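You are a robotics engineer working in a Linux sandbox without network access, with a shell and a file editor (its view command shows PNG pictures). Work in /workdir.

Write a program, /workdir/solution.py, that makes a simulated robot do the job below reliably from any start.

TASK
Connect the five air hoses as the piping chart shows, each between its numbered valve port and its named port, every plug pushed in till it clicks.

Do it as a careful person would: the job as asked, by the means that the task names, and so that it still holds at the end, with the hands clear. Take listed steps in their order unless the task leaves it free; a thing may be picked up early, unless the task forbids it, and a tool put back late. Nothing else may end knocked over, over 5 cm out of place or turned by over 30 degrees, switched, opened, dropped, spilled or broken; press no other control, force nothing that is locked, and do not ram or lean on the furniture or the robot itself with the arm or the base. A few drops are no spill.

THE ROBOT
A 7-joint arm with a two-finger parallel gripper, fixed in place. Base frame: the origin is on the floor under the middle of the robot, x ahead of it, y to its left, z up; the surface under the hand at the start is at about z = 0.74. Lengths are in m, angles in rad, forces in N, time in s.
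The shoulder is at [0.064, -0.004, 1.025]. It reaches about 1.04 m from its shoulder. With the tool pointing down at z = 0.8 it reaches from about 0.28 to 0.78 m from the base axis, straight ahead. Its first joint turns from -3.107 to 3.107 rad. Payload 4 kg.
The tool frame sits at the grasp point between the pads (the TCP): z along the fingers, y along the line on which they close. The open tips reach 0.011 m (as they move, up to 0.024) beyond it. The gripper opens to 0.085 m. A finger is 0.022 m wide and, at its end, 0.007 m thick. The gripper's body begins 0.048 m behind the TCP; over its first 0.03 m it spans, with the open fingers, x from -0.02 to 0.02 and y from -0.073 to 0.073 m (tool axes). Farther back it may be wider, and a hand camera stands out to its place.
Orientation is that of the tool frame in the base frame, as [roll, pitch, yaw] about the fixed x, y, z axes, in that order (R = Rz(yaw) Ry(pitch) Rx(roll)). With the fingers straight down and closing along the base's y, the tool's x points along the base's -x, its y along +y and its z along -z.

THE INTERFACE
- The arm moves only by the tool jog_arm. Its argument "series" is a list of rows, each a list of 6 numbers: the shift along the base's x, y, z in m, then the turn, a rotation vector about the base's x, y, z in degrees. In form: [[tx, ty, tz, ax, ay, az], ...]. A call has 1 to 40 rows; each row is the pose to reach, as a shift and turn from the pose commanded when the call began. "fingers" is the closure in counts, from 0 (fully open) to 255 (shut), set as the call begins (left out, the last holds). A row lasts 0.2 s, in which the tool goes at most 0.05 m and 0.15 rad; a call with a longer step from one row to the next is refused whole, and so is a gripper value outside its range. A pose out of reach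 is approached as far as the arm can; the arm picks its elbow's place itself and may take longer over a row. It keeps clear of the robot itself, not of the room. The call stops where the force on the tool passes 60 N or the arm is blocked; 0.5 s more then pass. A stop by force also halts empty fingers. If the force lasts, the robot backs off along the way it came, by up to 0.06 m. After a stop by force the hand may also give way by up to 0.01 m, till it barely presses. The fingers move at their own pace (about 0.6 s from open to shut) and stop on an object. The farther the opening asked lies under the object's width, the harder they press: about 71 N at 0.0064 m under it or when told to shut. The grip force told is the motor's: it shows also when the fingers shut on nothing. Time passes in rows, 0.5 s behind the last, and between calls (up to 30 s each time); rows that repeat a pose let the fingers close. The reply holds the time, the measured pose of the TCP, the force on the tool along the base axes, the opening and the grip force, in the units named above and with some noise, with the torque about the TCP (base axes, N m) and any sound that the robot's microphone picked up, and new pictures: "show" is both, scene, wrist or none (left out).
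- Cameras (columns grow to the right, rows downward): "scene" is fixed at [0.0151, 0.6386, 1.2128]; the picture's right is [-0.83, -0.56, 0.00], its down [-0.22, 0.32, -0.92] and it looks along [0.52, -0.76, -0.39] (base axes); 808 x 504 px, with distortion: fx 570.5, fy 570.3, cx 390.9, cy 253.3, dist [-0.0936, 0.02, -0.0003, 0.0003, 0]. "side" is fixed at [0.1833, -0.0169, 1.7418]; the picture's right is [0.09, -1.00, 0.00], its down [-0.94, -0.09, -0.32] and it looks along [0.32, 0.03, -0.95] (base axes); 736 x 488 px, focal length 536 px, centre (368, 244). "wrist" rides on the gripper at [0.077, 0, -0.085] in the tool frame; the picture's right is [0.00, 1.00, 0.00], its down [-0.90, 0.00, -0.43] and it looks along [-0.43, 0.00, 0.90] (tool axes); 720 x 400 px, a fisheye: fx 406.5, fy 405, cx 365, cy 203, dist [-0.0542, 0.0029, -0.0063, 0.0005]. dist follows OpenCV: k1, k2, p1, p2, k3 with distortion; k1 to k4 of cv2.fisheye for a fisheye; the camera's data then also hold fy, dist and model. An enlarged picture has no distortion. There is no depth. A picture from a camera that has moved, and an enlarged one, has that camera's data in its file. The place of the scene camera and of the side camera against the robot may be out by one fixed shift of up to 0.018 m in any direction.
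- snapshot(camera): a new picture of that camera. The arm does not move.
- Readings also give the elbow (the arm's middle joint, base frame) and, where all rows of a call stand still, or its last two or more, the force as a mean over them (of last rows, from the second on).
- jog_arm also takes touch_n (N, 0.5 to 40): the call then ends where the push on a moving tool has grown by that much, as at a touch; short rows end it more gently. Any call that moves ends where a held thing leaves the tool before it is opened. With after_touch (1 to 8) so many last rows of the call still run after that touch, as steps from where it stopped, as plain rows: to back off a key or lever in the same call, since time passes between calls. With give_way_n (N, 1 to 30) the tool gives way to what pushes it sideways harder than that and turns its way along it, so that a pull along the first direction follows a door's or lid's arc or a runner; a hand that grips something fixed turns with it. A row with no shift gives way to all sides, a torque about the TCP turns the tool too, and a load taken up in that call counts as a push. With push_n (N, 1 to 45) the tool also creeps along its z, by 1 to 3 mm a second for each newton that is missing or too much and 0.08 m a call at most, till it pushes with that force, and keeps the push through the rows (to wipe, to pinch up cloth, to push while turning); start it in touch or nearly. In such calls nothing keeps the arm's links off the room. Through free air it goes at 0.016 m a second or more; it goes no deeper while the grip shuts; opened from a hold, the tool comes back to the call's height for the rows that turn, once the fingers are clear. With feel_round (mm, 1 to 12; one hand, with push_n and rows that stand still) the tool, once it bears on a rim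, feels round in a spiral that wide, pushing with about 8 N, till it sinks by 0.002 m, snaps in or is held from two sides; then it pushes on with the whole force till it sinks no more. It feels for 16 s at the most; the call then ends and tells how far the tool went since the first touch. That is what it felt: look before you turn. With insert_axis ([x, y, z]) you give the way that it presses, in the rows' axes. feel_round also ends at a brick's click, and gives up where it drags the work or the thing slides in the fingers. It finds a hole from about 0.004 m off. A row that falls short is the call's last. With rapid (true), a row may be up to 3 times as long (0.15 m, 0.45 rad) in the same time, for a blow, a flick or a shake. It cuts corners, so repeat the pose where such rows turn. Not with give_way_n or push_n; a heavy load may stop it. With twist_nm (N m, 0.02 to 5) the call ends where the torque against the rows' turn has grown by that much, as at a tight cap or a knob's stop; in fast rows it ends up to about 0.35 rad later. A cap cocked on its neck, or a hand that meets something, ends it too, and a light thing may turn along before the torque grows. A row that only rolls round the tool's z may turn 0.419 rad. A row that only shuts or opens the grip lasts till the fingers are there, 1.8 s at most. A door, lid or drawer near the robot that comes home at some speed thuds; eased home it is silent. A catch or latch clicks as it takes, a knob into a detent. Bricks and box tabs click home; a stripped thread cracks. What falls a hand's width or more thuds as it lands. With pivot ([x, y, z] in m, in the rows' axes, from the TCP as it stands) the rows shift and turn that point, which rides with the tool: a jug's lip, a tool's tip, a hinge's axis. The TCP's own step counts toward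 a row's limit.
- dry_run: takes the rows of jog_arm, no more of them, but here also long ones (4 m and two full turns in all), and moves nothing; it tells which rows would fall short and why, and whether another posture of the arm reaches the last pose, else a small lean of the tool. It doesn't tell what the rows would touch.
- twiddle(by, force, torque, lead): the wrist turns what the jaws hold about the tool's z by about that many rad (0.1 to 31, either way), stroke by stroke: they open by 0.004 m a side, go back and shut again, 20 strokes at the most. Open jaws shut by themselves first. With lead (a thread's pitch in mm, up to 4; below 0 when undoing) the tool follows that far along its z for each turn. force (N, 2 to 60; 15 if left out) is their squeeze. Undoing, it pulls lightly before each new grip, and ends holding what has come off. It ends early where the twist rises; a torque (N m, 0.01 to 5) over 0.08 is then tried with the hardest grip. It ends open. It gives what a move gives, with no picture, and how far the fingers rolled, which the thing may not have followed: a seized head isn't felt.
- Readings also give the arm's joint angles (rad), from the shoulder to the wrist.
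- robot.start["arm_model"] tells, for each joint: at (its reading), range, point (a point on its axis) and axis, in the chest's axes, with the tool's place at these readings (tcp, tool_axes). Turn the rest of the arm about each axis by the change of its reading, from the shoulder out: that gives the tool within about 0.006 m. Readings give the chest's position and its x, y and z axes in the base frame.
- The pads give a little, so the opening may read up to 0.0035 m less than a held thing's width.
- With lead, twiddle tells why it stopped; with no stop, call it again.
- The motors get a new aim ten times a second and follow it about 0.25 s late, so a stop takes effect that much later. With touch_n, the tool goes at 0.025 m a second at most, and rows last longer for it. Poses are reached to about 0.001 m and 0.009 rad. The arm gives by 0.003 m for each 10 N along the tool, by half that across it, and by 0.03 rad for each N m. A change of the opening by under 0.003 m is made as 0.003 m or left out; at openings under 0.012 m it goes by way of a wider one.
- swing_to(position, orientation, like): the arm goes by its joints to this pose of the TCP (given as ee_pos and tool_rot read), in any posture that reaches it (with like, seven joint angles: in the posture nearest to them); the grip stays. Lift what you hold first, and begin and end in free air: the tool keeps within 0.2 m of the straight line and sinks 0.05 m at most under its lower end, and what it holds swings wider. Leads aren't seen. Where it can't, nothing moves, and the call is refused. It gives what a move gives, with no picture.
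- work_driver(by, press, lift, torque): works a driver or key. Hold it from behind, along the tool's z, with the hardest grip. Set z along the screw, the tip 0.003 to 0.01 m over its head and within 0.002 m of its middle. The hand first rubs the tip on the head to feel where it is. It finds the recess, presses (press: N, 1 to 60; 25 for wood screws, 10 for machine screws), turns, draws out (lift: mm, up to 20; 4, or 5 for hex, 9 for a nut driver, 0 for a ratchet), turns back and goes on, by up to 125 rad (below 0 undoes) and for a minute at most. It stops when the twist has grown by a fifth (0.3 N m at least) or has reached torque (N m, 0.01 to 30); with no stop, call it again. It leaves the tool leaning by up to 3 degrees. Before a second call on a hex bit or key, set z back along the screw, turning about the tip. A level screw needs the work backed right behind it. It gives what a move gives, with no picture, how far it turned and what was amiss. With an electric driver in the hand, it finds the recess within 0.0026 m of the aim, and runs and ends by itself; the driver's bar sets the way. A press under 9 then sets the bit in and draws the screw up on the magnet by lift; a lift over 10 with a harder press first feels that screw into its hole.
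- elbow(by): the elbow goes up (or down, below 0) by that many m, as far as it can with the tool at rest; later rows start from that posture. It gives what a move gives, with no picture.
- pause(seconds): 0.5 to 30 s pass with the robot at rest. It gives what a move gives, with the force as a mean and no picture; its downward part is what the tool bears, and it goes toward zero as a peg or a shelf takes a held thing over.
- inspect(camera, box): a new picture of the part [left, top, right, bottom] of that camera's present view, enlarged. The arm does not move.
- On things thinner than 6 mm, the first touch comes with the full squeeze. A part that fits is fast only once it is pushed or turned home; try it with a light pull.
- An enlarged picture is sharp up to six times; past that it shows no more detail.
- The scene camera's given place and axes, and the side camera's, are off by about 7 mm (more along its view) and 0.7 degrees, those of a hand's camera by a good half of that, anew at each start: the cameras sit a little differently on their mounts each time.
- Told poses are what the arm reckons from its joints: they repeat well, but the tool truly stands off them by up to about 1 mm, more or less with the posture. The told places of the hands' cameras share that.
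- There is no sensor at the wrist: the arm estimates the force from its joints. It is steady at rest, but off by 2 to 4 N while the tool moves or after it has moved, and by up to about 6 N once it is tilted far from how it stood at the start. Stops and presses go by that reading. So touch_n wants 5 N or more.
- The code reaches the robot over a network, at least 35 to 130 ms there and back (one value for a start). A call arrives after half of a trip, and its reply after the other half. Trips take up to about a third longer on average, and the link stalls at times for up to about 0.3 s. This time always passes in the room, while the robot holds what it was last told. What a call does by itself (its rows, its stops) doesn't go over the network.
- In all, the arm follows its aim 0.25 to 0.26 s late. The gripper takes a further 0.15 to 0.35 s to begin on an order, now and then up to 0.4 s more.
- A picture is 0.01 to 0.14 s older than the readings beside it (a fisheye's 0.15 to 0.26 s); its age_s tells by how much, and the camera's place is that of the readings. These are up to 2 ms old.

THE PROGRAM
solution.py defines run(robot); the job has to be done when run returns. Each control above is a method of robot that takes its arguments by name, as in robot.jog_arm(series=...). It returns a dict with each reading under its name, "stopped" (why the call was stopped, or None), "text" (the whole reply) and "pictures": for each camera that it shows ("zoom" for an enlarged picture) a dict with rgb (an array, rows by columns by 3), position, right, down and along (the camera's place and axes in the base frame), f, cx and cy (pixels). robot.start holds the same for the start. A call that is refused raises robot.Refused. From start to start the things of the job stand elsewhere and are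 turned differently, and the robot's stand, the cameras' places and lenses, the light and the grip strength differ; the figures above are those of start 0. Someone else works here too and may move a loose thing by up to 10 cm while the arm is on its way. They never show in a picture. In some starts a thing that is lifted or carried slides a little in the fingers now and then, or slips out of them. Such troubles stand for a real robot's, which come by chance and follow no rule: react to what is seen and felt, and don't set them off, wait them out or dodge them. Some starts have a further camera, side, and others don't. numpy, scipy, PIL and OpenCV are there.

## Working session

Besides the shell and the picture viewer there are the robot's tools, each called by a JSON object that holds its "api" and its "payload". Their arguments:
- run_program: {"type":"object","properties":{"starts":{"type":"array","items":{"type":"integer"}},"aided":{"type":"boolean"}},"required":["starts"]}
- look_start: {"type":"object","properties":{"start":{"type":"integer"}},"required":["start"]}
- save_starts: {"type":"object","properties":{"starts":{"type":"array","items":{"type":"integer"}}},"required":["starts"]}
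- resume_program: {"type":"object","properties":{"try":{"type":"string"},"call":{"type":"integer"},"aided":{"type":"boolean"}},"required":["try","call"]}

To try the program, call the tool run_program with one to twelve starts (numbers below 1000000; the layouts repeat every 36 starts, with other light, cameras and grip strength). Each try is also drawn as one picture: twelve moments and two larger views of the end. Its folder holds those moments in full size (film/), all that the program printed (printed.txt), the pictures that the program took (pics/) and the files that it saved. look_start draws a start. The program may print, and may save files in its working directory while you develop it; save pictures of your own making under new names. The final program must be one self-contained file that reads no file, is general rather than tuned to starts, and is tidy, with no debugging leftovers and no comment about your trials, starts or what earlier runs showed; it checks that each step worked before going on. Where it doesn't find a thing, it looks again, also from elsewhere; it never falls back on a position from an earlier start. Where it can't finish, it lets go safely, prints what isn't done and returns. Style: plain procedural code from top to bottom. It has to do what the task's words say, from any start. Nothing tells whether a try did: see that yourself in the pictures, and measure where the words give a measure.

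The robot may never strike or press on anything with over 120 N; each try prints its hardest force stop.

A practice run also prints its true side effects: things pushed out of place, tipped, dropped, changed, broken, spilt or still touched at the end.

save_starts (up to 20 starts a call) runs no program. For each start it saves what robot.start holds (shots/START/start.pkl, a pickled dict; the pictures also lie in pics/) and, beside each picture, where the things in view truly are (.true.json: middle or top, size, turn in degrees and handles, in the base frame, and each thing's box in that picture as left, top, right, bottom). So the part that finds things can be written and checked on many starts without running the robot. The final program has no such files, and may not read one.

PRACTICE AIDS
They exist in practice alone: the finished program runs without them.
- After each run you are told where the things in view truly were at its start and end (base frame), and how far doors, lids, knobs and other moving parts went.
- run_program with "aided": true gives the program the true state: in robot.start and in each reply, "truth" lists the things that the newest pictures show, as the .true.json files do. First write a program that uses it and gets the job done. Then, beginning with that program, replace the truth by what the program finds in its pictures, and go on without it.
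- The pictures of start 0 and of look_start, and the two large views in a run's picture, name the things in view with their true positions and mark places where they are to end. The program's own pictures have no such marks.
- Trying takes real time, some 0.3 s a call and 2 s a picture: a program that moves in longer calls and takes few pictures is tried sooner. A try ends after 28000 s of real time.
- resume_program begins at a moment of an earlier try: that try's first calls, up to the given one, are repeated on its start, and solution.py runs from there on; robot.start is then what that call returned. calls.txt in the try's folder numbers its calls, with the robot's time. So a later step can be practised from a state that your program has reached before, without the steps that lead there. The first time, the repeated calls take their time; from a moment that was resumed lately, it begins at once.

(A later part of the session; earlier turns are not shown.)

{"api": "run_program", "payload": {"starts": [1008,1009,1010,1011,1012,1013,1014,1015,1016,1017,1018,1019]}}

```text
start 1008: the program ran to its end; ended at 1084 s after 448 calls; force stops 0; side effects: none; picture: runs/019_start1008/film.png
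truly, at the start (base frame, m): yellow hose middle [0.449, 0.126, 0.744]; yellow plug middle [0.581, 0.138, 0.748], turned -98.0 degrees; yellow plug middle [0.573, 0.078, 0.748], turned -98.0 degrees; blue hose middle [0.442, 0.284, 0.744]; blue plug middle [0.575, 0.28, 0.748], turned -105.0 degrees; blue plug middle [0.56, 0.222, 0.748], turned -105.0 degrees; red hose middle [0.434, -0.195, 0.744]; red plug middle [0.517, -0.102, 0.748], turned -60.0 degrees; red plug middle [0.565, -0.143, 0.748], turned -57.0 degrees; green hose middle [0.433, 0.031, 0.744]; green plug middle [0.566, 0.027, 0.748], turned -105.0 degrees; green plug middle [0.551, -0.031, 0.748], turned -105.0 degrees; white hose middle [0.432, -0.284, 0.746]; white plug middle [0.566, -0.279, 0.748], turned -100.0 degrees; white plug middle [0.552, -0.337, 0.748], turned -105.0 degrees
truly, at the end (base frame, m): yellow hose middle [0.485, 0.174, 0.769]; yellow plug middle [0.603, 0.28, 0.792], turned -90.0 degrees; yellow plug middle [0.604, 0.09, 0.792], turned -90.0 degrees; blue hose middle [0.484, 0.133, 0.77]; blue plug middle [0.604, 0.18, 0.792], turned -90.0 degrees; blue plug middle [0.604, 0.045, 0.792], turned -90.0 degrees; red hose middle [0.49, -0.114, 0.766]; red plug middle [0.604, 0.0, 0.792], turned -90.0 degrees; red plug middle [0.604, -0.225, 0.792], turned -91.0 degrees; green hose middle [0.48, -0.106, 0.768]; green plug middle [0.604, -0.045, 0.792], turned -90.0 degrees; green plug middle [0.605, -0.175, 0.792], turned -90.0 degrees; white hose middle [0.49, -0.205, 0.768]; white plug middle [0.604, -0.09, 0.792], turned -90.0 degrees; white plug middle [0.605, -0.315, 0.792], turned -90.0 degrees
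All five hoses are connected.

start 1009: the program ran to its end; ended at 974 s after 401 calls; force stops 0; side effects: none; picture: runs/019_start1009/film.png
truly, at the start (base frame, m): yellow hose middle [0.468, 0.266, 0.744]; yellow plug middle [0.596, 0.228, 0.748], turned -121.0 degrees; yellow plug middle [0.565, 0.176, 0.748], turned -121.0 degrees; blue hose middle [0.324, 0.328, 0.745]; blue plug middle [0.459, 0.349, 0.748], turned -96.0 degrees; blue plug middle [0.448, 0.287, 0.748], turned -89.0 degrees; red hose middle [0.416, 0.004, 0.747]; red plug middle [0.545, -0.033, 0.748], turned -120.0 degrees; red plug middle [0.514, -0.085, 0.748], turned -120.0 degrees; green hose middle [0.381, 0.025, 0.746]; green plug middle [0.484, 0.104, 0.748], turned -71.0 degrees; green plug middle [0.517, 0.048, 0.749], turned -67.0 degrees; white hose middle [0.456, -0.21, 0.744]; white plug middle [0.588, -0.217, 0.748], turned -106.0 degrees; white plug middle [0.571, -0.275, 0.748], turned -106.0 degrees
truly, at the end (base frame, m): yellow hose middle [0.485, 0.237, 0.767]; yellow plug middle [0.604, 0.33, 0.792], turned -90.0 degrees; yellow plug middle [0.604, 0.14, 0.792], turned -90.0 degrees; blue hose middle [0.48, 0.161, 0.768]; blue plug middle [0.604, 0.23, 0.792], turned -90.0 degrees; blue plug middle [0.604, 0.095, 0.792], turned -90.0 degrees; red hose middle [0.496, -0.067, 0.773]; red plug middle [0.604, 0.05, 0.792], turned -90.0 degrees; red plug middle [0.604, -0.175, 0.792], turned -90.0 degrees; green hose middle [0.481, -0.067, 0.769]; green plug middle [0.604, 0.005, 0.792], turned -90.0 degrees; green plug middle [0.604, -0.125, 0.792], turned -90.0 degrees; white hose middle [0.493, -0.152, 0.777]; white plug middle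 [0.604, -0.04, 0.792], turned -89.0 degrees; white plug middle [0.604, -0.265, 0.792], turned -90.0 degrees
All five hoses are connected.

start 1010: the program ran to its end; ended at 1012 s after 421 calls; force stops 0; side effects: none; picture: runs/019_start1010/film.png
truly, at the start (base frame, m): yellow hose middle [0.386, 0.201, 0.744]; yellow plug middle [0.519, 0.169, 0.748], turned -113.0 degrees; yellow plug middle [0.487, 0.121, 0.748], turned -120.0 degrees; blue hose middle [0.428, 0.296, 0.744]; blue plug middle [0.559, 0.317, 0.748], turned -93.0 degrees; blue plug middle [0.555, 0.257, 0.748], turned -93.0 degrees; red hose middle [0.362, -0.006, 0.745]; red plug middle [0.479, -0.062, 0.748], turned -126.0 degrees; red plug middle [0.448, -0.112, 0.748], turned -129.0 degrees; green hose middle [0.382, 0.066, 0.745]; green plug middle [0.516, 0.059, 0.748], turned -106.0 degrees; green plug middle [0.496, 0.003, 0.748], turned -111.0 degrees; white hose middle [0.46, -0.158, 0.744]; white plug middle [0.595, -0.168, 0.748], turned -112.0 degrees; white plug middle [0.572, -0.224, 0.748], turned -112.0 degrees
truly, at the end (base frame, m): yellow hose middle [0.486, 0.173, 0.767]; yellow plug middle [0.604, 0.28, 0.792], turned -90.0 degrees; yellow plug middle [0.604, 0.09, 0.792], turned -90.0 degrees; blue hose middle [0.483, 0.133, 0.769]; blue plug middle [0.604, 0.18, 0.792], turned -90.0 degrees; blue plug middle [0.603, 0.045, 0.792], turned -90.0 degrees; red hose middle [0.505, -0.136, 0.774]; red plug middle [0.604, 0.0, 0.792], turned -89.0 degrees; red plug middle [0.604, -0.225, 0.792], turned -90.0 degrees; green hose middle [0.482, -0.106, 0.774]; green plug middle [0.604, -0.045, 0.792], turned -90.0 degrees; green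 plug middle [0.604, -0.175, 0.792], turned -91.0 degrees; white hose middle [0.491, -0.209, 0.765]; white plug middle [0.604, -0.09, 0.792], turned -89.0 degrees; white plug middle [0.604, -0.315, 0.792], turned -90.0 degrees
All five hoses are connected.

start 1011: the program ran to its end; ended at 1006 s after 412 calls; force stops 0; side effects: none; picture: runs/019_start1011/film.png
truly, at the start (base frame, m): yellow hose middle [0.299, 0.461, 0.744]; yellow plug middle [0.329, 0.597, 0.748], turned -15.0 degrees; yellow plug middle [0.378, 0.56, 0.748], turned -30.0 degrees; blue hose middle [0.105, 0.661, 0.744]; blue plug middle [0.218, 0.732, 0.748], turned -71.0 degrees; blue plug middle [0.238, 0.675, 0.748], turned -71.0 degrees; red hose middle [0.471, 0.325, 0.744]; red plug middle [0.54, 0.439, 0.748], turned -44.0 degrees; red plug middle [0.583, 0.397, 0.748], turned -44.0 degrees; green hose middle [0.346, 0.376, 0.744]; green plug middle [0.418, 0.489, 0.748], turned -47.0 degrees; green plug middle [0.458, 0.444, 0.748], turned -47.0 degrees; white hose middle [0.445, 0.154, 0.744]; white plug middle [0.51, 0.27, 0.748], turned -42.0 degrees; white plug middle [0.554, 0.23, 0.748], turned -42.0 degrees
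truly, at the end (base frame, m): yellow hose middle [0.257, 0.572, 0.765]; yellow plug middle [0.265, 0.731, 0.792], turned -45.0 degrees; yellow plug middle [0.399, 0.597, 0.792], turned -45.0 degrees; blue hose middle [0.284, 0.542, 0.769]; blue plug middle [0.335, 0.661, 0.792], turned -45.0 degrees; blue plug middle [0.431, 0.565, 0.792], turned -45.0 degrees; red hose middle [0.462, 0.37, 0.767]; red plug middle [0.462, 0.532, 0.792], turned -44.0 degrees; red plug middle [0.622, 0.374, 0.792], turned -45.0 degrees; green hose middle [0.458, 0.364, 0.766]; green plug middle [0.495, 0.502, 0.792], turned -45.0 degrees; green plug middle [0.586, 0.41, 0.792], turned -45.0 degrees; white hose middle [0.523, 0.309, 0.77]; white plug middle [0.526, 0.47, 0.792], turned -45.0 degrees; white plug middle [0.685, 0.311, 0.792], turned -45.0 degrees
All five hoses are connected.

start 1012: the program ran to its end; ended at 964 s after 400 calls; force stops 0; side effects: none; picture: runs/019_start1012/film.png
truly, at the start (base frame, m): yellow hose middle [0.383, 0.139, 0.744]; yellow plug middle [0.515, 0.16, 0.748], turned -94.0 degrees; yellow plug middle [0.51, 0.1, 0.748], turned -94.0 degrees; blue hose middle [0.456, 0.312, 0.744]; blue plug middle [0.587, 0.286, 0.748], turned -114.0 degrees; blue plug middle [0.562, 0.231, 0.748], turned -114.0 degrees; red hose middle [0.465, -0.107, 0.744]; red plug middle [0.595, -0.141, 0.748], turned -115.0 degrees; red plug middle [0.565, -0.193, 0.748], turned -118.0 degrees; green hose middle [0.384, -0.013, 0.744]; green plug middle [0.512, 0.035, 0.748], turned -75.0 degrees; green plug middle [0.51, -0.024, 0.748], turned -81.0 degrees; white hose middle [0.323, -0.218, 0.744]; white plug middle [0.455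, -0.23, 0.748], turned -108.0 degrees; white plug middle [0.436, -0.287, 0.748], turned -108.0 degrees
truly, at the end (base frame, m): yellow hose middle [0.486, 0.174, 0.769]; yellow plug middle [0.604, 0.28, 0.792], turned -90.0 degrees; yellow plug middle [0.604, 0.09, 0.792], turned -90.0 degrees; blue hose middle [0.484, 0.136, 0.768]; blue plug middle [0.604, 0.18, 0.792], turned -90.0 degrees; blue plug middle [0.604, 0.045, 0.792], turned -90.0 degrees; red hose middle [0.488, -0.111, 0.768]; red plug middle [0.604, 0.0, 0.792], turned -90.0 degrees; red plug middle [0.604, -0.225, 0.792], turned -90.0 degrees; green hose middle [0.48, -0.114, 0.766]; green plug middle [0.603, -0.045, 0.792], turned -90.0 degrees; green plug middle [0.604, -0.175, 0.792], turned -90.0 degrees; white hose middle [0.488, -0.201, 0.771]; white plug middle [0.604, -0.09, 0.792], turned -90.0 degrees; white plug middle [0.604, -0.315, 0.792], turned -90.0 degrees
All five hoses are connected.

start 1013: the program ran to its end; ended at 1009 s after 420 calls; force stops 0; side effects: none; picture: runs/019_start1013/film.png
truly, at the start (base frame, m): yellow hose middle [0.339, 0.025, 0.746]; yellow plug middle [0.461, 0.079, 0.748], turned -80.0 degrees; yellow plug middle [0.472, 0.02, 0.748], turned -80.0 degrees; blue hose middle [0.407, 0.079, 0.744]; blue plug middle [0.527, 0.136, 0.748], turned -78.0 degrees; blue plug middle [0.54, 0.077, 0.748], turned -78.0 degrees; red hose middle [0.408, -0.318, 0.744]; red plug middle [0.512, -0.235, 0.748], turned -64.0 degrees; red plug middle [0.537, -0.289, 0.748], turned -64.0 degrees; green hose middle [0.331, -0.117, 0.744]; green plug middle [0.445, -0.049, 0.748], turned -72.0 degrees; green plug middle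 [0.463, -0.106, 0.748], turned -72.0 degrees; white hose middle [0.346, -0.428, 0.744]; white plug middle [0.465, -0.369, 0.748], turned -77.0 degrees; white plug middle [0.479, -0.427, 0.748], turned -77.0 degrees
truly, at the end (base frame, m): yellow hose middle [0.437, 0.07, 0.768]; yellow plug middle [0.554, 0.18, 0.792], turned -90.0 degrees; yellow plug middle [0.554, -0.01, 0.792], turned -90.0 degrees; blue hose middle [0.434, 0.041, 0.769]; blue plug middle [0.553, 0.08, 0.792], turned -90.0 degrees; blue plug middle [0.554, -0.055, 0.792], turned -90.0 degrees; red hose middle [0.439, -0.213, 0.766]; red plug middle [0.554, -0.1, 0.792], turned -90.0 degrees; red plug middle [0.555, -0.325, 0.792], turned -90.0 degrees; green hose middle [0.43, -0.213, 0.768]; green plug middle [0.554, -0.145, 0.792], turned -90.0 degrees; green plug middle [0.554, -0.275, 0.792], turned -90.0 degrees; white hose middle [0.439, -0.302, 0.768]; white plug middle [0.554, -0.19, 0.792], turned -90.0 degrees; white plug middle [0.553, -0.415, 0.792], turned -90.0 degrees
All five hoses are connected.

start 1014: the program ran to its end; ended at 978 s after 404 calls; force stops 0; side effects: none; picture: runs/019_start1014/film.png
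truly, at the start (base frame, m): yellow hose middle [0.227, 0.472, 0.744]; yellow plug middle [0.338, 0.547, 0.748], turned -69.0 degrees; yellow plug middle [0.359, 0.491, 0.748], turned -69.0 degrees; blue hose middle [0.084, 0.53, 0.744]; blue plug middle [0.2, 0.594, 0.748], turned -75.0 degrees; blue plug middle [0.216, 0.536, 0.748], turned -75.0 degrees; red hose middle [0.421, 0.165, 0.744]; red plug middle [0.425, 0.298, 0.748], turned -15.0 degrees; red plug middle [0.483, 0.283, 0.748], turned -15.0 degrees; green hose middle [0.317, 0.33, 0.744]; green plug middle [0.406, 0.429, 0.748], turned -55.0 degrees; green plug middle [0.441, 0.38, 0.748], turned -55.0 degrees; white hose middle [0.558, 0.122, 0.744]; white plug middle [0.639, 0.228, 0.748], turned -50.0 degrees; white plug middle [0.677, 0.182, 0.748], turned -50.0 degrees
truly, at the end (base frame, m): yellow hose middle [0.263, 0.497, 0.768]; yellow plug middle [0.265, 0.661, 0.792], turned -44.0 degrees; yellow plug middle [0.399, 0.526, 0.792], turned -45.0 degrees; blue hose middle [0.288, 0.465, 0.769]; blue plug middle [0.336, 0.59, 0.792], turned -45.0 degrees; blue plug middle [0.431, 0.495, 0.792], turned -46.0 degrees; red hose middle [0.461, 0.301, 0.768]; red plug middle [0.463, 0.463, 0.792], turned -45.0 degrees; red plug middle [0.622, 0.304, 0.792], turned -45.0 degrees; green hose middle [0.451, 0.298, 0.769]; green plug middle [0.494, 0.43, 0.792], turned -45.0 degrees; green plug middle [0.586, 0.339, 0.792], turned -45.0 degrees; white hose middle [0.527, 0.236, 0.768]; white plug middle [0.526, 0.399, 0.792], turned -45.0 degrees; white plug middle [0.685, 0.24, 0.792], turned -45.0 degrees
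All five hoses are connected.

start 1015: the program ran to its end; ended at 976 s after 400 calls; force stops 0; side effects: none; picture: runs/019_start1015/film.png
truly, at the start (base frame, m): yellow hose middle [0.411, -0.002, 0.746]; yellow plug middle [0.499, 0.095, 0.748], turned -53.0 degrees; yellow plug middle [0.536, 0.049, 0.748], turned -57.0 degrees; blue hose middle [0.293, 0.109, 0.743]; blue plug middle [0.426, 0.107, 0.748], turned -104.0 degrees; blue plug middle [0.412, 0.053, 0.749], turned -102.0 degrees; red hose middle [0.449, -0.313, 0.751]; red plug middle [0.535, -0.213, 0.748], turned -54.0 degrees; red plug middle [0.57, -0.261, 0.748], turned -54.0 degrees; green hose middle [0.409, -0.078, 0.744]; green plug middle [0.539, -0.048, 0.748], turned -88.0 degrees; green plug middle [0.538, -0.108, 0.748], turned -91.0 degrees; white hose middle [0.36, -0.299, 0.744]; white plug middle [0.49, -0.325, 0.748], turned -114.0 degrees; white plug middle [0.465, -0.38, 0.748], turned -114.0 degrees
truly, at the end (base frame, m): yellow hose middle [0.485, 0.087, 0.767]; yellow plug middle [0.604, 0.18, 0.792], turned -90.0 degrees; yellow plug middle [0.604, -0.01, 0.792], turned -90.0 degrees; blue hose middle [0.48, 0.015, 0.767]; blue plug middle [0.604, 0.08, 0.792], turned -90.0 degrees; blue plug middle [0.604, -0.055, 0.792], turned -90.0 degrees; red hose middle [0.49, -0.199, 0.775]; red plug middle [0.604, -0.1, 0.792], turned -90.0 degrees; red plug middle [0.604, -0.325, 0.792], turned -90.0 degrees; green hose middle [0.48, -0.212, 0.767]; green plug middle [0.603, -0.145, 0.792], turned -90.0 degrees; green plug middle [0.604, -0.275, 0.792], turned -90.0 degrees; white hose middle [0.49, -0.303, 0.767]; white plug middle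 [0.604, -0.19, 0.792], turned -90.0 degrees; white plug middle [0.604, -0.415, 0.792], turned -90.0 degrees
All five hoses are connected.

start 1016: the program ran to its end; ended at 1150 s after 494 calls; force stops 0; side effects: none; picture: runs/019_start1016/film.png
truly, at the start (base frame, m): yellow hose middle [0.217, 0.514, 0.744]; yellow plug middle [0.319, 0.599, 0.748], turned -63.0 degrees; yellow plug middle [0.346, 0.546, 0.748], turned -63.0 degrees; blue hose middle [0.118, 0.56, 0.744]; blue plug middle [0.218, 0.649, 0.748], turned -61.0 degrees; blue plug middle [0.246, 0.596, 0.748], turned -61.0 degrees; red hose middle [0.433, 0.29, 0.744]; red plug middle [0.471, 0.418, 0.748], turned -29.0 degrees; red plug middle [0.523, 0.388, 0.748], turned -29.0 degrees; green hose middle [0.309, 0.392, 0.744]; green plug middle [0.399, 0.49, 0.748], turned -55.0 degrees; green plug middle [0.433, 0.44, 0.748], turned -55.0 degrees; white hose middle [0.527, 0.13, 0.744]; white plug middle [0.543, 0.261, 0.748], turned -20.0 degrees; white plug middle [0.599, 0.241, 0.748], turned -20.0 degrees
truly, at the end (base frame, m): yellow hose middle [0.256, 0.572, 0.769]; yellow plug middle [0.265, 0.731, 0.792], turned -45.0 degrees; yellow plug middle [0.399, 0.597, 0.792], turned -45.0 degrees; blue hose middle [0.281, 0.544, 0.768]; blue plug middle [0.335, 0.661, 0.792], turned -45.0 degrees; blue plug middle [0.431, 0.565, 0.792], turned -45.0 degrees; red hose middle [0.46, 0.372, 0.77]; red plug middle [0.463, 0.533, 0.792], turned -45.0 degrees; red plug middle [0.622, 0.374, 0.792], turned -45.0 degrees; green hose middle [0.454, 0.368, 0.764]; green plug middle [0.495, 0.502, 0.792], turned -45.0 degrees; green plug middle [0.586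, 0.41, 0.792], turned -45.0 degrees; white hose middle [0.525, 0.308, 0.77]; white plug middle [0.526, 0.47, 0.792], turned -45.0 degrees; white plug middle [0.685, 0.311, 0.792], turned -45.0 degrees
All five hoses are connected.

start 1017: the program ran to its end; ended at 1030 s after 418 calls; force stops 0; side effects: none; picture: runs/019_start1017/film.png
truly, at the start (base frame, m): yellow hose middle [0.474, 0.113, 0.744]; yellow plug middle [0.607, 0.128, 0.748], turned -97.0 degrees; yellow plug middle [0.599, 0.069, 0.748], turned -97.0 degrees; blue hose middle [0.372, 0.173, 0.746]; blue plug middle [0.457, 0.276, 0.748], turned -51.0 degrees; blue plug middle [0.493, 0.228, 0.748], turned -52.0 degrees; red hose middle [0.466, -0.185, 0.744]; red plug middle [0.562, -0.092, 0.748], turned -59.0 degrees; red plug middle [0.593, -0.144, 0.748], turned -59.0 degrees; green hose middle [0.391, 0.079, 0.748]; green plug middle [0.517, 0.059, 0.749], turned -114.0 degrees; green plug middle [0.504, 0.004, 0.748], turned -115.0 degrees; white hose middle [0.331, -0.305, 0.744]; white plug middle [0.414, -0.201, 0.748], turned -52.0 degrees; white plug middle [0.451, -0.248, 0.748], turned -52.0 degrees
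truly, at the end (base frame, m): yellow hose middle [0.508, 0.14, 0.772]; yellow plug middle [0.604, 0.28, 0.792], turned -89.0 degrees; yellow plug middle [0.603, 0.09, 0.792], turned -90.0 degrees; blue hose middle [0.494, 0.068, 0.773]; blue plug middle [0.603, 0.18, 0.792], turned -90.0 degrees; blue plug middle [0.604, 0.045, 0.792], turned -90.0 degrees; red hose middle [0.49, -0.112, 0.765]; red plug middle [0.604, 0.0, 0.792], turned -90.0 degrees; red plug middle [0.604, -0.225, 0.792], turned -90.0 degrees; green hose middle [0.487, -0.075, 0.771]; green plug middle [0.604, -0.045, 0.792], turned -90.0 degrees; green plug middle [0.604, -0.175, 0.792], turned -90.0 degrees; white hose middle [0.489, -0.202, 0.767]; white plug middle [0.604, -0.09, 0.792], turned -90.0 degrees; white plug middle [0.603, -0.315, 0.792], turned -90.0 degrees
All five hoses are connected.

start 1018: the program ran to its end; ended at 977 s after 390 calls; force stops 0; side effects: none; picture: runs/019_start1018/film.png
truly, at the start (base frame, m): yellow hose middle [0.391, 0.076, 0.744]; yellow plug middle [0.519, 0.113, 0.748], turned -87.0 degrees; yellow plug middle [0.522, 0.053, 0.748], turned -87.0 degrees; blue hose middle [0.324, 0.157, 0.744]; blue plug middle [0.424, 0.244, 0.748], turned -62.0 degrees; blue plug middle [0.452, 0.191, 0.748], turned -62.0 degrees; red hose middle [0.377, -0.156, 0.744]; red plug middle [0.51, -0.142, 0.748], turned -97.0 degrees; red plug middle [0.502, -0.201, 0.748], turned -97.0 degrees; green hose middle [0.363, -0.012, 0.744]; green plug middle [0.494, 0.011, 0.748], turned -93.0 degrees; green plug middle [0.49, -0.049, 0.748], turned -93.0 degrees; white hose middle [0.413, -0.389, 0.744]; white plug middle [0.541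, -0.353, 0.748], turned -87.0 degrees; white plug middle [0.544, -0.413, 0.748], turned -87.0 degrees; piping chart middle [0.768, -0.033, 0.873], turned -91.0 degrees
truly, at the end (base frame, m): yellow hose middle [0.438, 0.117, 0.768]; yellow plug middle [0.554, 0.23, 0.792], turned -89.0 degrees; yellow plug middle [0.554, 0.04, 0.792], turned -90.0 degrees; blue hose middle [0.432, 0.075, 0.769]; blue plug middle [0.554, 0.13, 0.792], turned -90.0 degrees; blue plug middle [0.553, -0.005, 0.792], turned -91.0 degrees; red hose middle [0.439, -0.164, 0.766]; red plug middle [0.554, -0.05, 0.792], turned -89.0 degrees; red plug middle [0.554, -0.275, 0.792], turned -90.0 degrees; green hose middle [0.43, -0.163, 0.769]; green plug middle [0.554, -0.095, 0.792], turned -90.0 degrees; green plug middle [0.554, -0.225, 0.792], turned -90.0 degrees; white hose middle [0.439, -0.252, 0.768]; white plug middle [0.554, -0.14, 0.792], turned -90.0 degrees; white plug middle [0.553, -0.365, 0.792], turned -90.0 degrees
All five hoses are connected.

start 1019: the program ran to its end; ended at 974 s after 386 calls; force stops 0; side effects: none; picture: runs/019_start1019/film.png
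truly, at the start (base frame, m): yellow hose middle [0.346, 0.159, 0.746]; yellow plug middle [0.477, 0.132, 0.748], turned -116.0 degrees; yellow plug middle [0.451, 0.078, 0.748], turned -116.0 degrees; blue hose middle [0.415, 0.211, 0.746]; blue plug middle [0.524, 0.288, 0.748], turned -68.0 degrees; blue plug middle [0.546, 0.232, 0.748], turned -68.0 degrees; red hose middle [0.459, -0.146, 0.744]; red plug middle [0.586, -0.105, 0.748], turned -85.0 degrees; red plug middle [0.591, -0.165, 0.748], turned -85.0 degrees; green hose middle [0.458, -0.022, 0.744]; green plug middle [0.58, 0.03, 0.748], turned -80.0 degrees; green plug middle [0.59, -0.029, 0.748], turned -80.0 degrees; white hose middle [0.427, -0.314, 0.744]; white plug middle [0.55, -0.263, 0.748], turned -81.0 degrees; white plug middle [0.559, -0.323, 0.748], turned -81.0 degrees
truly, at the end (base frame, m): yellow hose middle [0.485, 0.179, 0.767]; yellow plug middle [0.604, 0.28, 0.792], turned -90.0 degrees; yellow plug middle [0.604, 0.09, 0.792], turned -90.0 degrees; blue hose middle [0.486, 0.137, 0.77]; blue plug middle [0.604, 0.18, 0.792], turned -90.0 degrees; blue plug middle [0.604, 0.045, 0.792], turned -90.0 degrees; red hose middle [0.488, -0.113, 0.769]; red plug middle [0.603, 0.0, 0.792], turned -90.0 degrees; red plug middle [0.604, -0.225, 0.792], turned -90.0 degrees; green hose middle [0.48, -0.108, 0.766]; green plug middle [0.604, -0.045, 0.792], turned -90.0 degrees; green plug middle [0.604, -0.175, 0.792], turned -90.0 degrees; white hose middle [0.488, -0.202, 0.77]; white plug middle [0.603, -0.09, 0.792], turned -90.0 degrees; white plug middle [0.604, -0.315, 0.792], turned -90.0 degrees
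All five hoses are connected.
```

```bash
cd /workdir && wc -l solution.py && cat src/[a-h]_*.py | cmp - solution.py && echo same-as-final; md5sum solution.py; ls; ls runs 2>/dev/null | tail -15
```

```text
1270 solution.py
same-as-final
0d5bbde9b7af147556c73063ab217d36  solution.py
__pycache__
build.sh
pics
runs
shots
solution.py
src
src_old009
src_old014
src_old017
start0
tmp
017_start66
017_start92
018_start56
019_start1008
019_start1009
019_start1010
019_start1011
019_start1012
019_start1013
019_start1014
019_start1015
019_start1016
019_start1017
019_start1018
019_start1019
```

{"api": "run_program", "payload": {"starts": [1020,1021,1022,1023,1024,1025,1026,1027,1028,1029,1030,1031]}}

```text
start 1020: the program ran to its end; ended at 1054 s after 448 calls; force stops 0; side effects: none; picture: runs/020_start1020/film.png
truly, at the start (base frame, m): yellow hose middle [0.402, 0.142, 0.744]; yellow plug middle [0.533, 0.165, 0.748], turned -93.0 degrees; yellow plug middle [0.53, 0.105, 0.748], turned -93.0 degrees; blue hose middle [0.429, 0.345, 0.744]; blue plug middle [0.55, 0.29, 0.748], turned -128.0 degrees; blue plug middle [0.513, 0.242, 0.748], turned -128.0 degrees; red hose middle [0.453, -0.125, 0.744]; red plug middle [0.587, -0.12, 0.748], turned -101.0 degrees; red plug middle [0.575, -0.179, 0.748], turned -101.0 degrees; green hose middle [0.446, 0.044, 0.744]; green plug middle [0.577, 0.021, 0.748], turned -113.0 degrees; green plug middle [0.554, -0.034, 0.748], turned -113.0 degrees; white hose middle [0.396, -0.205, 0.744]; white plug middle [0.526, -0.234, 0.748], turned -115.0 degrees; white plug middle [0.501, -0.288, 0.748], turned -115.0 degrees
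truly, at the end (base frame, m): yellow hose middle [0.486, 0.174, 0.769]; yellow plug middle [0.604, 0.28, 0.793], turned -90.0 degrees; yellow plug middle [0.604, 0.09, 0.792], turned -90.0 degrees; blue hose middle [0.484, 0.136, 0.768]; blue plug middle [0.604, 0.18, 0.792], turned -90.0 degrees; blue plug middle [0.604, 0.045, 0.792], turned -90.0 degrees; red hose middle [0.491, -0.101, 0.773]; red plug middle [0.603, 0.0, 0.792], turned -90.0 degrees; red plug middle [0.604, -0.225, 0.792], turned -90.0 degrees; green hose middle [0.48, -0.112, 0.767]; green plug middle [0.604, -0.045, 0.792], turned -90.0 degrees; green plug middle [0.604, -0.175, 0.792], turned -90.0 degrees; white hose middle [0.489, -0.203, 0.767]; white plug middle [0.604, -0.09, 0.792], turned -90.0 degrees; white plug middle [0.604, -0.315, 0.792], turned -90.0 degrees
All five hoses are connected.

start 1021: the program ran to its end; ended at 1038 s after 425 calls; force stops 0; side effects: none; picture: runs/020_start1021/film.png
truly, at the start (base frame, m): yellow hose middle [0.191, 0.469, 0.744]; yellow plug middle [0.251, 0.587, 0.748], turned -40.0 degrees; yellow plug middle [0.297, 0.549, 0.748], turned -40.0 degrees; blue hose middle [0.093, 0.492, 0.744]; blue plug middle [0.123, 0.621, 0.748], turned -26.0 degrees; blue plug middle [0.177, 0.594, 0.748], turned -26.0 degrees; red hose middle [0.382, 0.324, 0.744]; red plug middle [0.498, 0.391, 0.748], turned -73.0 degrees; red plug middle [0.515, 0.333, 0.748], turned -73.0 degrees; green hose middle [0.294, 0.429, 0.744]; green plug middle [0.381, 0.53, 0.748], turned -54.0 degrees; green plug middle [0.416, 0.481, 0.748], turned -54.0 degrees; white hose middle [0.504, 0.227, 0.744]; white plug middle [0.609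, 0.309, 0.748], turned -65.0 degrees; white plug middle [0.634, 0.254, 0.748], turned -65.0 degrees
truly, at the end (base frame, m): yellow hose middle [0.212, 0.545, 0.767]; yellow plug middle [0.229, 0.696, 0.792], turned -45.0 degrees; yellow plug middle [0.364, 0.562, 0.792], turned -45.0 degrees; blue hose middle [0.26, 0.489, 0.768]; blue plug middle [0.3, 0.625, 0.792], turned -46.0 degrees; blue plug middle [0.395, 0.53, 0.792], turned -45.0 degrees; red hose middle [0.424, 0.337, 0.769]; red plug middle [0.427, 0.498, 0.792], turned -45.0 degrees; red plug middle [0.586, 0.338, 0.792], turned -45.0 degrees; green hose middle [0.414, 0.336, 0.767]; green plug middle [0.459, 0.466, 0.792], turned -45.0 degrees; green plug middle [0.551, 0.374, 0.792], turned -45.0 degrees; white hose middle [0.489, 0.272, 0.771]; white plug middle [0.49, 0.433, 0.792], turned -44.0 degrees; white plug middle [0.649, 0.275, 0.792], turned -46.0 degrees
All five hoses are connected.

start 1022: the program ran to its end; ended at 1003 s after 427 calls; force stops 0; side effects: none; picture: runs/020_start1022/film.png
truly, at the start (base frame, m): yellow hose middle [0.317, 0.051, 0.744]; yellow plug middle [0.434, 0.116, 0.748], turned -63.0 degrees; yellow plug middle [0.447, 0.064, 0.748], turned -75.0 degrees; blue hose middle [0.404, 0.172, 0.744]; blue plug middle [0.492, 0.272, 0.748], turned -54.0 degrees; blue plug middle [0.527, 0.224, 0.748], turned -54.0 degrees; red hose middle [0.367, -0.124, 0.744]; red plug middle [0.5, -0.119, 0.748], turned -101.0 degrees; red plug middle [0.489, -0.178, 0.748], turned -101.0 degrees; green hose middle [0.356, -0.018, 0.745]; green plug middle [0.489, 0.0, 0.748], turned -90.0 degrees; green plug middle [0.481, -0.058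, 0.748], turned -96.0 degrees; white hose middle [0.319, -0.31, 0.744]; white plug middle [0.441, -0.259, 0.748], turned -80.0 degrees; white plug middle [0.451, -0.318, 0.748], turned -80.0 degrees; piping chart middle [0.799, -0.073, 0.873], turned -93.0 degrees
truly, at the end (base frame, m): yellow hose middle [0.435, 0.134, 0.768]; yellow plug middle [0.554, 0.23, 0.792], turned -90.0 degrees; yellow plug middle [0.554, 0.04, 0.792], turned -90.0 degrees; blue hose middle [0.43, 0.063, 0.767]; blue plug middle [0.553, 0.13, 0.792], turned -90.0 degrees; blue plug middle [0.554, -0.005, 0.792], turned -90.0 degrees; red hose middle [0.446, -0.178, 0.768]; red plug middle [0.554, -0.05, 0.792], turned -90.0 degrees; red plug middle [0.554, -0.275, 0.792], turned -90.0 degrees; green hose middle [0.43, -0.161, 0.77]; green plug middle [0.554, -0.095, 0.792], turned -91.0 degrees; green plug middle [0.554, -0.225, 0.792], turned -90.0 degrees; white hose middle [0.44, -0.258, 0.767]; white plug middle [0.554, -0.14, 0.792], turned -89.0 degrees; white plug middle [0.554, -0.365, 0.792], turned -90.0 degrees
All five hoses are connected.

start 1023: the program ran to its end; ended at 1151 s after 469 calls; force stops 0; side effects: none; picture: runs/020_start1023/film.png
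truly, at the start (base frame, m): yellow hose middle [0.465, 0.057, 0.744]; yellow plug middle [0.568, 0.137, 0.748], turned -61.0 degrees; yellow plug middle [0.598, 0.084, 0.748], turned -61.0 degrees; blue hose middle [0.432, 0.265, 0.744]; blue plug middle [0.539, 0.344, 0.748], turned -66.0 degrees; blue plug middle [0.563, 0.289, 0.748], turned -66.0 degrees; red hose middle [0.333, -0.049, 0.745]; red plug middle [0.459, 0.0, 0.748], turned -75.0 degrees; red plug middle [0.46, -0.05, 0.748], turned -77.0 degrees; green hose middle [0.449, -0.041, 0.745]; green plug middle [0.575, -0.001, 0.748], turned -86.0 degrees; green plug middle [0.582, -0.06, 0.748], turned -86.0 degrees; white hose middle [0.442, -0.335, 0.744]; white plug middle [0.56, -0.274, 0.748], turned -76.0 degrees; white plug middle [0.575, -0.332, 0.748], turned -76.0 degrees
truly, at the end (base frame, m): yellow hose middle [0.486, 0.184, 0.765]; yellow plug middle [0.604, 0.28, 0.792], turned -89.0 degrees; yellow plug middle [0.604, 0.09, 0.792], turned -90.0 degrees; blue hose middle [0.48, 0.111, 0.768]; blue plug middle [0.604, 0.18, 0.792], turned -90.0 degrees; blue plug middle [0.604, 0.045, 0.792], turned -90.0 degrees; red hose middle [0.489, -0.12, 0.77]; red plug middle [0.604, 0.0, 0.792], turned -90.0 degrees; red plug middle [0.604, -0.225, 0.792], turned -90.0 degrees; green hose middle [0.481, -0.107, 0.764]; green plug middle [0.604, -0.045, 0.792], turned -90.0 degrees; green plug middle [0.604, -0.175, 0.792], turned -90.0 degrees; white hose middle [0.489, -0.2, 0.768]; white plug middle [0.604, -0.09, 0.792], turned -90.0 degrees; white plug middle [0.604, -0.315, 0.792], turned -90.0 degrees; piping chart middle [0.834, -0.065, 0.873], turned -96.0 degrees
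All five hoses are connected.

start 1024: the program ran to its end; ended at 1166 s after 468 calls; force stops 0; side effects: none; picture: runs/020_start1024/film.png
truly, at the start (base frame, m): yellow hose middle [0.294, 0.372, 0.744]; yellow plug middle [0.347, 0.494, 0.748], turned -36.0 degrees; yellow plug middle [0.395, 0.459, 0.748], turned -36.0 degrees; blue hose middle [0.158, 0.567, 0.744]; blue plug middle [0.263, 0.648, 0.748], turned -65.0 degrees; blue plug middle [0.288, 0.593, 0.748], turned -65.0 degrees; red hose middle [0.339, 0.206, 0.746]; red plug middle [0.402, 0.323, 0.748], turned -41.0 degrees; red plug middle [0.447, 0.284, 0.748], turned -41.0 degrees; green hose middle [0.375, 0.286, 0.752]; green plug middle [0.468, 0.374, 0.748], turned -56.0 degrees; green plug middle [0.502, 0.324, 0.748], turned -56.0 degrees; white hose middle [0.438, 0.109, 0.744]; white plug middle [0.491, 0.231, 0.748], turned -37.0 degrees; white plug middle [0.539, 0.195, 0.748], turned -37.0 degrees
truly, at the end (base frame, m): yellow hose middle [0.292, 0.466, 0.769]; yellow plug middle [0.3, 0.625, 0.792], turned -45.0 degrees; yellow plug middle [0.434, 0.491, 0.792], turned -45.0 degrees; blue hose middle [0.317, 0.437, 0.767]; blue plug middle [0.37, 0.554, 0.792], turned -45.0 degrees; blue plug middle [0.466, 0.459, 0.792], turned -45.0 degrees; red hose middle [0.495, 0.266, 0.773]; red plug middle [0.498, 0.427, 0.792], turned -45.0 degrees; red plug middle [0.657, 0.268, 0.792], turned -45.0 degrees; green hose middle [0.491, 0.262, 0.774]; green plug middle [0.53, 0.396, 0.792], turned -45.0 degrees; green plug middle [0.622, 0.303, 0.792], turned -45.0 degrees; white hose middle [0.565, 0.198, 0.77]; white plug middle [0.562, 0.363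, 0.792], turned -44.0 degrees; white plug middle [0.721, 0.205, 0.792], turned -45.0 degrees
All five hoses are connected.

start 1025: the program ran to its end; ended at 969 s after 418 calls; force stops 0; side effects: none; picture: runs/020_start1025/film.png
truly, at the start (base frame, m): yellow hose middle [0.376, -0.057, 0.744]; yellow plug middle [0.468, 0.038, 0.748], turned -57.0 degrees; yellow plug middle [0.501, -0.012, 0.748], turned -57.0 degrees; blue hose middle [0.433, 0.098, 0.744]; blue plug middle [0.554, 0.153, 0.748], turned -79.0 degrees; blue plug middle [0.566, 0.094, 0.748], turned -79.0 degrees; red hose middle [0.4, -0.216, 0.744]; red plug middle [0.533, -0.206, 0.748], turned -99.0 degrees; red plug middle [0.524, -0.265, 0.748], turned -99.0 degrees; green hose middle [0.46, -0.041, 0.748]; green plug middle [0.595, -0.018, 0.748], turned -111.0 degrees; green plug middle [0.573, -0.074, 0.748], turned -111.0 degrees; white hose middle [0.372, -0.429, 0.744]; white plug middle [0.469, -0.338, 0.748], turned -60.0 degrees; white plug middle [0.499, -0.39, 0.748], turned -60.0 degrees
truly, at the end (base frame, m): yellow hose middle [0.487, 0.068, 0.771]; yellow plug middle [0.604, 0.18, 0.792], turned -90.0 degrees; yellow plug middle [0.604, -0.01, 0.792], turned -90.0 degrees; blue hose middle [0.482, 0.026, 0.768]; blue plug middle [0.604, 0.08, 0.793], turned -90.0 degrees; blue plug middle [0.604, -0.055, 0.792], turned -91.0 degrees; red hose middle [0.489, -0.213, 0.767]; red plug middle [0.604, -0.1, 0.792], turned -90.0 degrees; red plug middle [0.604, -0.325, 0.792], turned -90.0 degrees; green hose middle [0.487, -0.237, 0.771]; green plug middle [0.604, -0.145, 0.792], turned -90.0 degrees; green plug middle [0.604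, -0.275, 0.792], turned -90.0 degrees; white hose middle [0.489, -0.303, 0.772]; white plug middle [0.604, -0.19, 0.792], turned -90.0 degrees; white plug middle [0.604, -0.415, 0.792], turned -90.0 degrees
All five hoses are connected.

start 1026: the program ran to its end; ended at 962 s after 404 calls; force stops 0; side effects: none; picture: runs/020_start1026/film.png
truly, at the start (base frame, m): yellow hose middle [0.264, 0.451, 0.744]; yellow plug middle [0.246, 0.583, 0.748], turned -5.0 degrees; yellow plug middle [0.306, 0.577, 0.748], turned -5.0 degrees; blue hose middle [0.099, 0.586, 0.744]; blue plug middle [0.173, 0.697, 0.748], turned -47.0 degrees; blue plug middle [0.214, 0.653, 0.748], turned -47.0 degrees; red hose middle [0.447, 0.275, 0.745]; red plug middle [0.477, 0.407, 0.748], turned -24.0 degrees; red plug middle [0.528, 0.377, 0.748], turned -33.0 degrees; green hose middle [0.362, 0.327, 0.744]; green plug middle [0.36, 0.46, 0.748], turned -12.0 degrees; green plug middle [0.419, 0.447, 0.748], turned -16.0 degrees; white hose middle [0.483, 0.197, 0.744]; white plug middle [0.555, 0.308, 0.748], turned -46.0 degrees; white plug middle [0.597, 0.265, 0.748], turned -46.0 degrees
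truly, at the end (base frame, m): yellow hose middle [0.221, 0.537, 0.766]; yellow plug middle [0.229, 0.696, 0.792], turned -45.0 degrees; yellow plug middle [0.364, 0.562, 0.792], turned -45.0 degrees; blue hose middle [0.248, 0.507, 0.769]; blue plug middle [0.3, 0.625, 0.792], turned -46.0 degrees; blue plug middle [0.395, 0.53, 0.792], turned -45.0 degrees; red hose middle [0.423, 0.339, 0.769]; red plug middle [0.427, 0.498, 0.792], turned -45.0 degrees; red plug middle [0.586, 0.339, 0.792], turned -45.0 degrees; green hose middle [0.415, 0.335, 0.767]; green plug middle [0.459, 0.466, 0.792], turned -45.0 degrees; green plug middle [0.551, 0.374, 0.792], turned -45.0 degrees; white hose middle [0.489, 0.273, 0.771]; white plug middle [0.491, 0.434, 0.792], turned -45.0 degrees; white plug middle [0.65, 0.275, 0.792], turned -45.0 degrees
All five hoses are connected.

start 1027: the program ran to its end; ended at 1006 s after 451 calls; force stops 0; side effects: none; picture: runs/020_start1027/film.png
truly, at the start (base frame, m): yellow hose middle [0.335, 0.389, 0.744]; yellow plug middle [0.41, 0.499, 0.748], turned -48.0 degrees; yellow plug middle [0.451, 0.455, 0.748], turned -48.0 degrees; blue hose middle [0.146, 0.399, 0.744]; blue plug middle [0.252, 0.48, 0.748], turned -66.0 degrees; blue plug middle [0.277, 0.425, 0.748], turned -66.0 degrees; red hose middle [0.452, 0.269, 0.744]; red plug middle [0.577, 0.309, 0.748], turned -81.0 degrees; red plug middle [0.586, 0.249, 0.748], turned -82.0 degrees; green hose middle [0.364, 0.255, 0.746]; green plug middle [0.409, 0.379, 0.748], turned -32.0 degrees; green plug middle [0.459, 0.348, 0.748], turned -35.0 degrees; white hose middle [0.558, 0.089, 0.744]; white plug middle [0.677, 0.149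, 0.748], turned -77.0 degrees; white plug middle [0.691, 0.09, 0.748], turned -77.0 degrees
truly, at the end (base frame, m): yellow hose middle [0.334, 0.427, 0.768]; yellow plug middle [0.336, 0.59, 0.792], turned -44.0 degrees; yellow plug middle [0.47, 0.456, 0.792], turned -45.0 degrees; blue hose middle [0.359, 0.393, 0.768]; blue plug middle [0.406, 0.519, 0.792], turned -45.0 degrees; blue plug middle [0.501, 0.424, 0.792], turned -46.0 degrees; red hose middle [0.532, 0.231, 0.766]; red plug middle [0.534, 0.392, 0.792], turned -45.0 degrees; red plug middle [0.692, 0.233, 0.792], turned -45.0 degrees; green hose middle [0.526, 0.224, 0.767]; green plug middle [0.565, 0.36, 0.792], turned -45.0 degrees; green plug middle [0.657, 0.268, 0.792], turned -45.0 degrees; white hose middle [0.594, 0.168, 0.771]; white plug middle [0.597, 0.328, 0.792], turned -45.0 degrees; white plug middle [0.756, 0.169, 0.792], turned -45.0 degrees; piping chart middle [0.731, 0.519, 0.873], turned -38.0 degrees
All five hoses are connected.

start 1028: the program ran to its end; ended at 1263 s after 489 calls; force stops 0; side effects: none; picture: runs/020_start1028/film.png
truly, at the start (base frame, m): yellow hose middle [0.487, 0.212, 0.744]; yellow plug middle [0.621, 0.194, 0.748], turned -115.0 degrees; yellow plug middle [0.595, 0.14, 0.748], turned -115.0 degrees; blue hose middle [0.359, 0.321, 0.744]; blue plug middle [0.492, 0.318, 0.748], turned -104.0 degrees; blue plug middle [0.477, 0.26, 0.748], turned -104.0 degrees; red hose middle [0.435, -0.058, 0.744]; red plug middle [0.569, -0.052, 0.748], turned -99.0 degrees; red plug middle [0.557, -0.111, 0.748], turned -102.0 degrees; green hose middle [0.43, 0.079, 0.744]; green plug middle [0.562, 0.088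, 0.748], turned -99.0 degrees; green plug middle [0.553, 0.029, 0.748], turned -99.0 degrees; white hose middle [0.395, -0.147, 0.744]; white plug middle [0.523, -0.174, 0.748], turned -117.0 degrees; white plug middle [0.501, -0.23, 0.748], turned -121.0 degrees
truly, at the end (base frame, m): yellow hose middle [0.485, 0.231, 0.767]; yellow plug middle [0.604, 0.33, 0.792], turned -90.0 degrees; yellow plug middle [0.604, 0.14, 0.792], turned -90.0 degrees; blue hose middle [0.48, 0.162, 0.768]; blue plug middle [0.604, 0.23, 0.792], turned -90.0 degrees; blue plug middle [0.603, 0.095, 0.792], turned -90.0 degrees; red hose middle [0.489, -0.065, 0.769]; red plug middle [0.604, 0.05, 0.792], turned -90.0 degrees; red plug middle [0.604, -0.175, 0.792], turned -90.0 degrees; green hose middle [0.49, -0.096, 0.769]; green plug middle [0.604, 0.005, 0.792], turned -89.0 degrees; green plug middle [0.604, -0.125, 0.792], turned -90.0 degrees; white hose middle [0.491, -0.139, 0.765]; white plug middle [0.604, -0.04, 0.792], turned -90.0 degrees; white plug middle [0.604, -0.265, 0.792], turned -91.0 degrees
All five hoses are connected.

start 1029: the program ran to its end; ended at 986 s after 426 calls; force stops 0; side effects: none; picture: runs/020_start1029/film.png
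truly, at the start (base frame, m): yellow hose middle [0.348, 0.391, 0.744]; yellow plug middle [0.336, 0.523, 0.748], turned -8.0 degrees; yellow plug middle [0.396, 0.515, 0.748], turned -8.0 degrees; blue hose middle [0.124, 0.546, 0.744]; blue plug middle [0.244, 0.605, 0.748], turned -77.0 degrees; blue plug middle [0.257, 0.547, 0.748], turned -77.0 degrees; red hose middle [0.437, 0.132, 0.744]; red plug middle [0.472, 0.262, 0.748], turned -25.0 degrees; red plug middle [0.523, 0.231, 0.748], turned -34.0 degrees; green hose middle [0.395, 0.227, 0.744]; green plug middle [0.404, 0.359, 0.748], turned -17.0 degrees; green plug middle [0.461, 0.343, 0.748], turned -20.0 degrees; white hose middle [0.582, 0.118, 0.744]; white plug middle [0.617, 0.246, 0.748], turned -28.0 degrees; white plug middle [0.67, 0.218, 0.748], turned -28.0 degrees
truly, at the end (base frame, m): yellow hose middle [0.294, 0.464, 0.767]; yellow plug middle [0.3, 0.625, 0.792], turned -45.0 degrees; yellow plug middle [0.434, 0.491, 0.792], turned -45.0 degrees; blue hose middle [0.319, 0.435, 0.769]; blue plug middle [0.371, 0.555, 0.792], turned -45.0 degrees; blue plug middle [0.465, 0.458, 0.792], turned -46.0 degrees; red hose middle [0.498, 0.264, 0.768]; red plug middle [0.498, 0.427, 0.792], turned -45.0 degrees; red plug middle [0.657, 0.268, 0.792], turned -45.0 degrees; green hose middle [0.488, 0.262, 0.769]; green plug middle [0.53, 0.396, 0.792], turned -45.0 degrees; green plug middle [0.622, 0.304, 0.792], turned -45.0 degrees; white hose middle [0.564, 0.2, 0.768]; white plug middle [0.562, 0.364, 0.792], turned -44.0 degrees; white plug middle [0.721, 0.205, 0.792], turned -45.0 degrees; piping chart middle [0.693, 0.542, 0.873], turned -48.0 degrees
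All five hoses are connected.

start 1030: the program ran to its end; ended at 1008 s after 417 calls; force stops 0; side effects: none; picture: runs/020_start1030/film.png
truly, at the start (base frame, m): yellow hose middle [0.262, 0.438, 0.744]; yellow plug middle [0.297, 0.567, 0.748], turned -28.0 degrees; yellow plug middle [0.35, 0.538, 0.748], turned -28.0 degrees; blue hose middle [0.086, 0.384, 0.742]; blue plug middle [0.155, 0.498, 0.748], turned -45.0 degrees; blue plug middle [0.198, 0.456, 0.748], turned -45.0 degrees; red hose middle [0.439, 0.259, 0.744]; red plug middle [0.51, 0.372, 0.748], turned -45.0 degrees; red plug middle [0.552, 0.329, 0.748], turned -45.0 degrees; green hose middle [0.325, 0.345, 0.744]; green plug middle [0.356, 0.474, 0.748], turned -27.0 degrees; green plug middle [0.41, 0.447, 0.748], turned -27.0 degrees; white hose middle [0.555, 0.131, 0.744]; white plug middle [0.572, 0.263, 0.748], turned -21.0 degrees; white plug middle [0.628, 0.242, 0.748], turned -21.0 degrees
truly, at the end (base frame, m): yellow hose middle [0.212, 0.546, 0.765]; yellow plug middle [0.229, 0.696, 0.792], turned -45.0 degrees; yellow plug middle [0.364, 0.562, 0.792], turned -45.0 degrees; blue hose middle [0.247, 0.505, 0.77]; blue plug middle [0.3, 0.625, 0.792], turned -45.0 degrees; blue plug middle [0.395, 0.53, 0.792], turned -46.0 degrees; red hose middle [0.426, 0.336, 0.768]; red plug middle [0.427, 0.498, 0.792], turned -45.0 degrees; red plug middle [0.586, 0.339, 0.792], turned -45.0 degrees; green hose middle [0.415, 0.334, 0.769]; green plug middle [0.459, 0.466, 0.792], turned -45.0 degrees; green plug middle [0.551, 0.374, 0.792], turned -45.0 degrees; white hose middle [0.492, 0.271, 0.768]; white plug middle [0.491, 0.434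, 0.792], turned -45.0 degrees; white plug middle [0.65, 0.275, 0.792], turned -45.0 degrees
All five hoses are connected.

start 1031: the program ran to its end; ended at 971 s after 397 calls; force stops 0; side effects: none; picture: runs/020_start1031/film.png
truly, at the start (base frame, m): yellow hose middle [0.385, 0.276, 0.745]; yellow plug middle [0.518, 0.27, 0.748], turned -103.0 degrees; yellow plug middle [0.501, 0.213, 0.748], turned -104.0 degrees; blue hose middle [0.408, 0.334, 0.746]; blue plug middle [0.495, 0.434, 0.748], turned -53.0 degrees; blue plug middle [0.531, 0.386, 0.748], turned -55.0 degrees; red hose middle [0.277, 0.029, 0.744]; red plug middle [0.394, 0.093, 0.748], turned -75.0 degrees; red plug middle [0.41, 0.035, 0.748], turned -75.0 degrees; green hose middle [0.398, 0.002, 0.75]; green plug middle [0.53, 0.006, 0.748], turned -101.0 degrees; green plug middle [0.518, -0.053, 0.748], turned -101.0 degrees; white hose middle [0.358, -0.22, 0.744]; white plug middle [0.476, -0.16, 0.748], turned -76.0 degrees; white plug middle [0.491, -0.218, 0.748], turned -76.0 degrees
truly, at the end (base frame, m): yellow hose middle [0.435, 0.284, 0.767]; yellow plug middle [0.554, 0.38, 0.792], turned -90.0 degrees; yellow plug middle [0.554, 0.19, 0.792], turned -90.0 degrees; blue hose middle [0.43, 0.216, 0.767]; blue plug middle [0.554, 0.28, 0.792], turned -90.0 degrees; blue plug middle [0.554, 0.145, 0.792], turned -90.0 degrees; red hose middle [0.438, -0.012, 0.77]; red plug middle [0.554, 0.1, 0.792], turned -90.0 degrees; red plug middle [0.554, -0.125, 0.792], turned -90.0 degrees; green hose middle [0.43, -0.012, 0.768]; green plug middle [0.554, 0.055, 0.792], turned -90.0 degrees; green plug middle [0.554, -0.075, 0.792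], turned -90.0 degrees; white hose middle [0.439, -0.104, 0.767]; white plug middle [0.554, 0.01, 0.792], turned -90.0 degrees; white plug middle [0.553, -0.215, 0.792], turned -90.0 degrees
All five hoses are connected.
```

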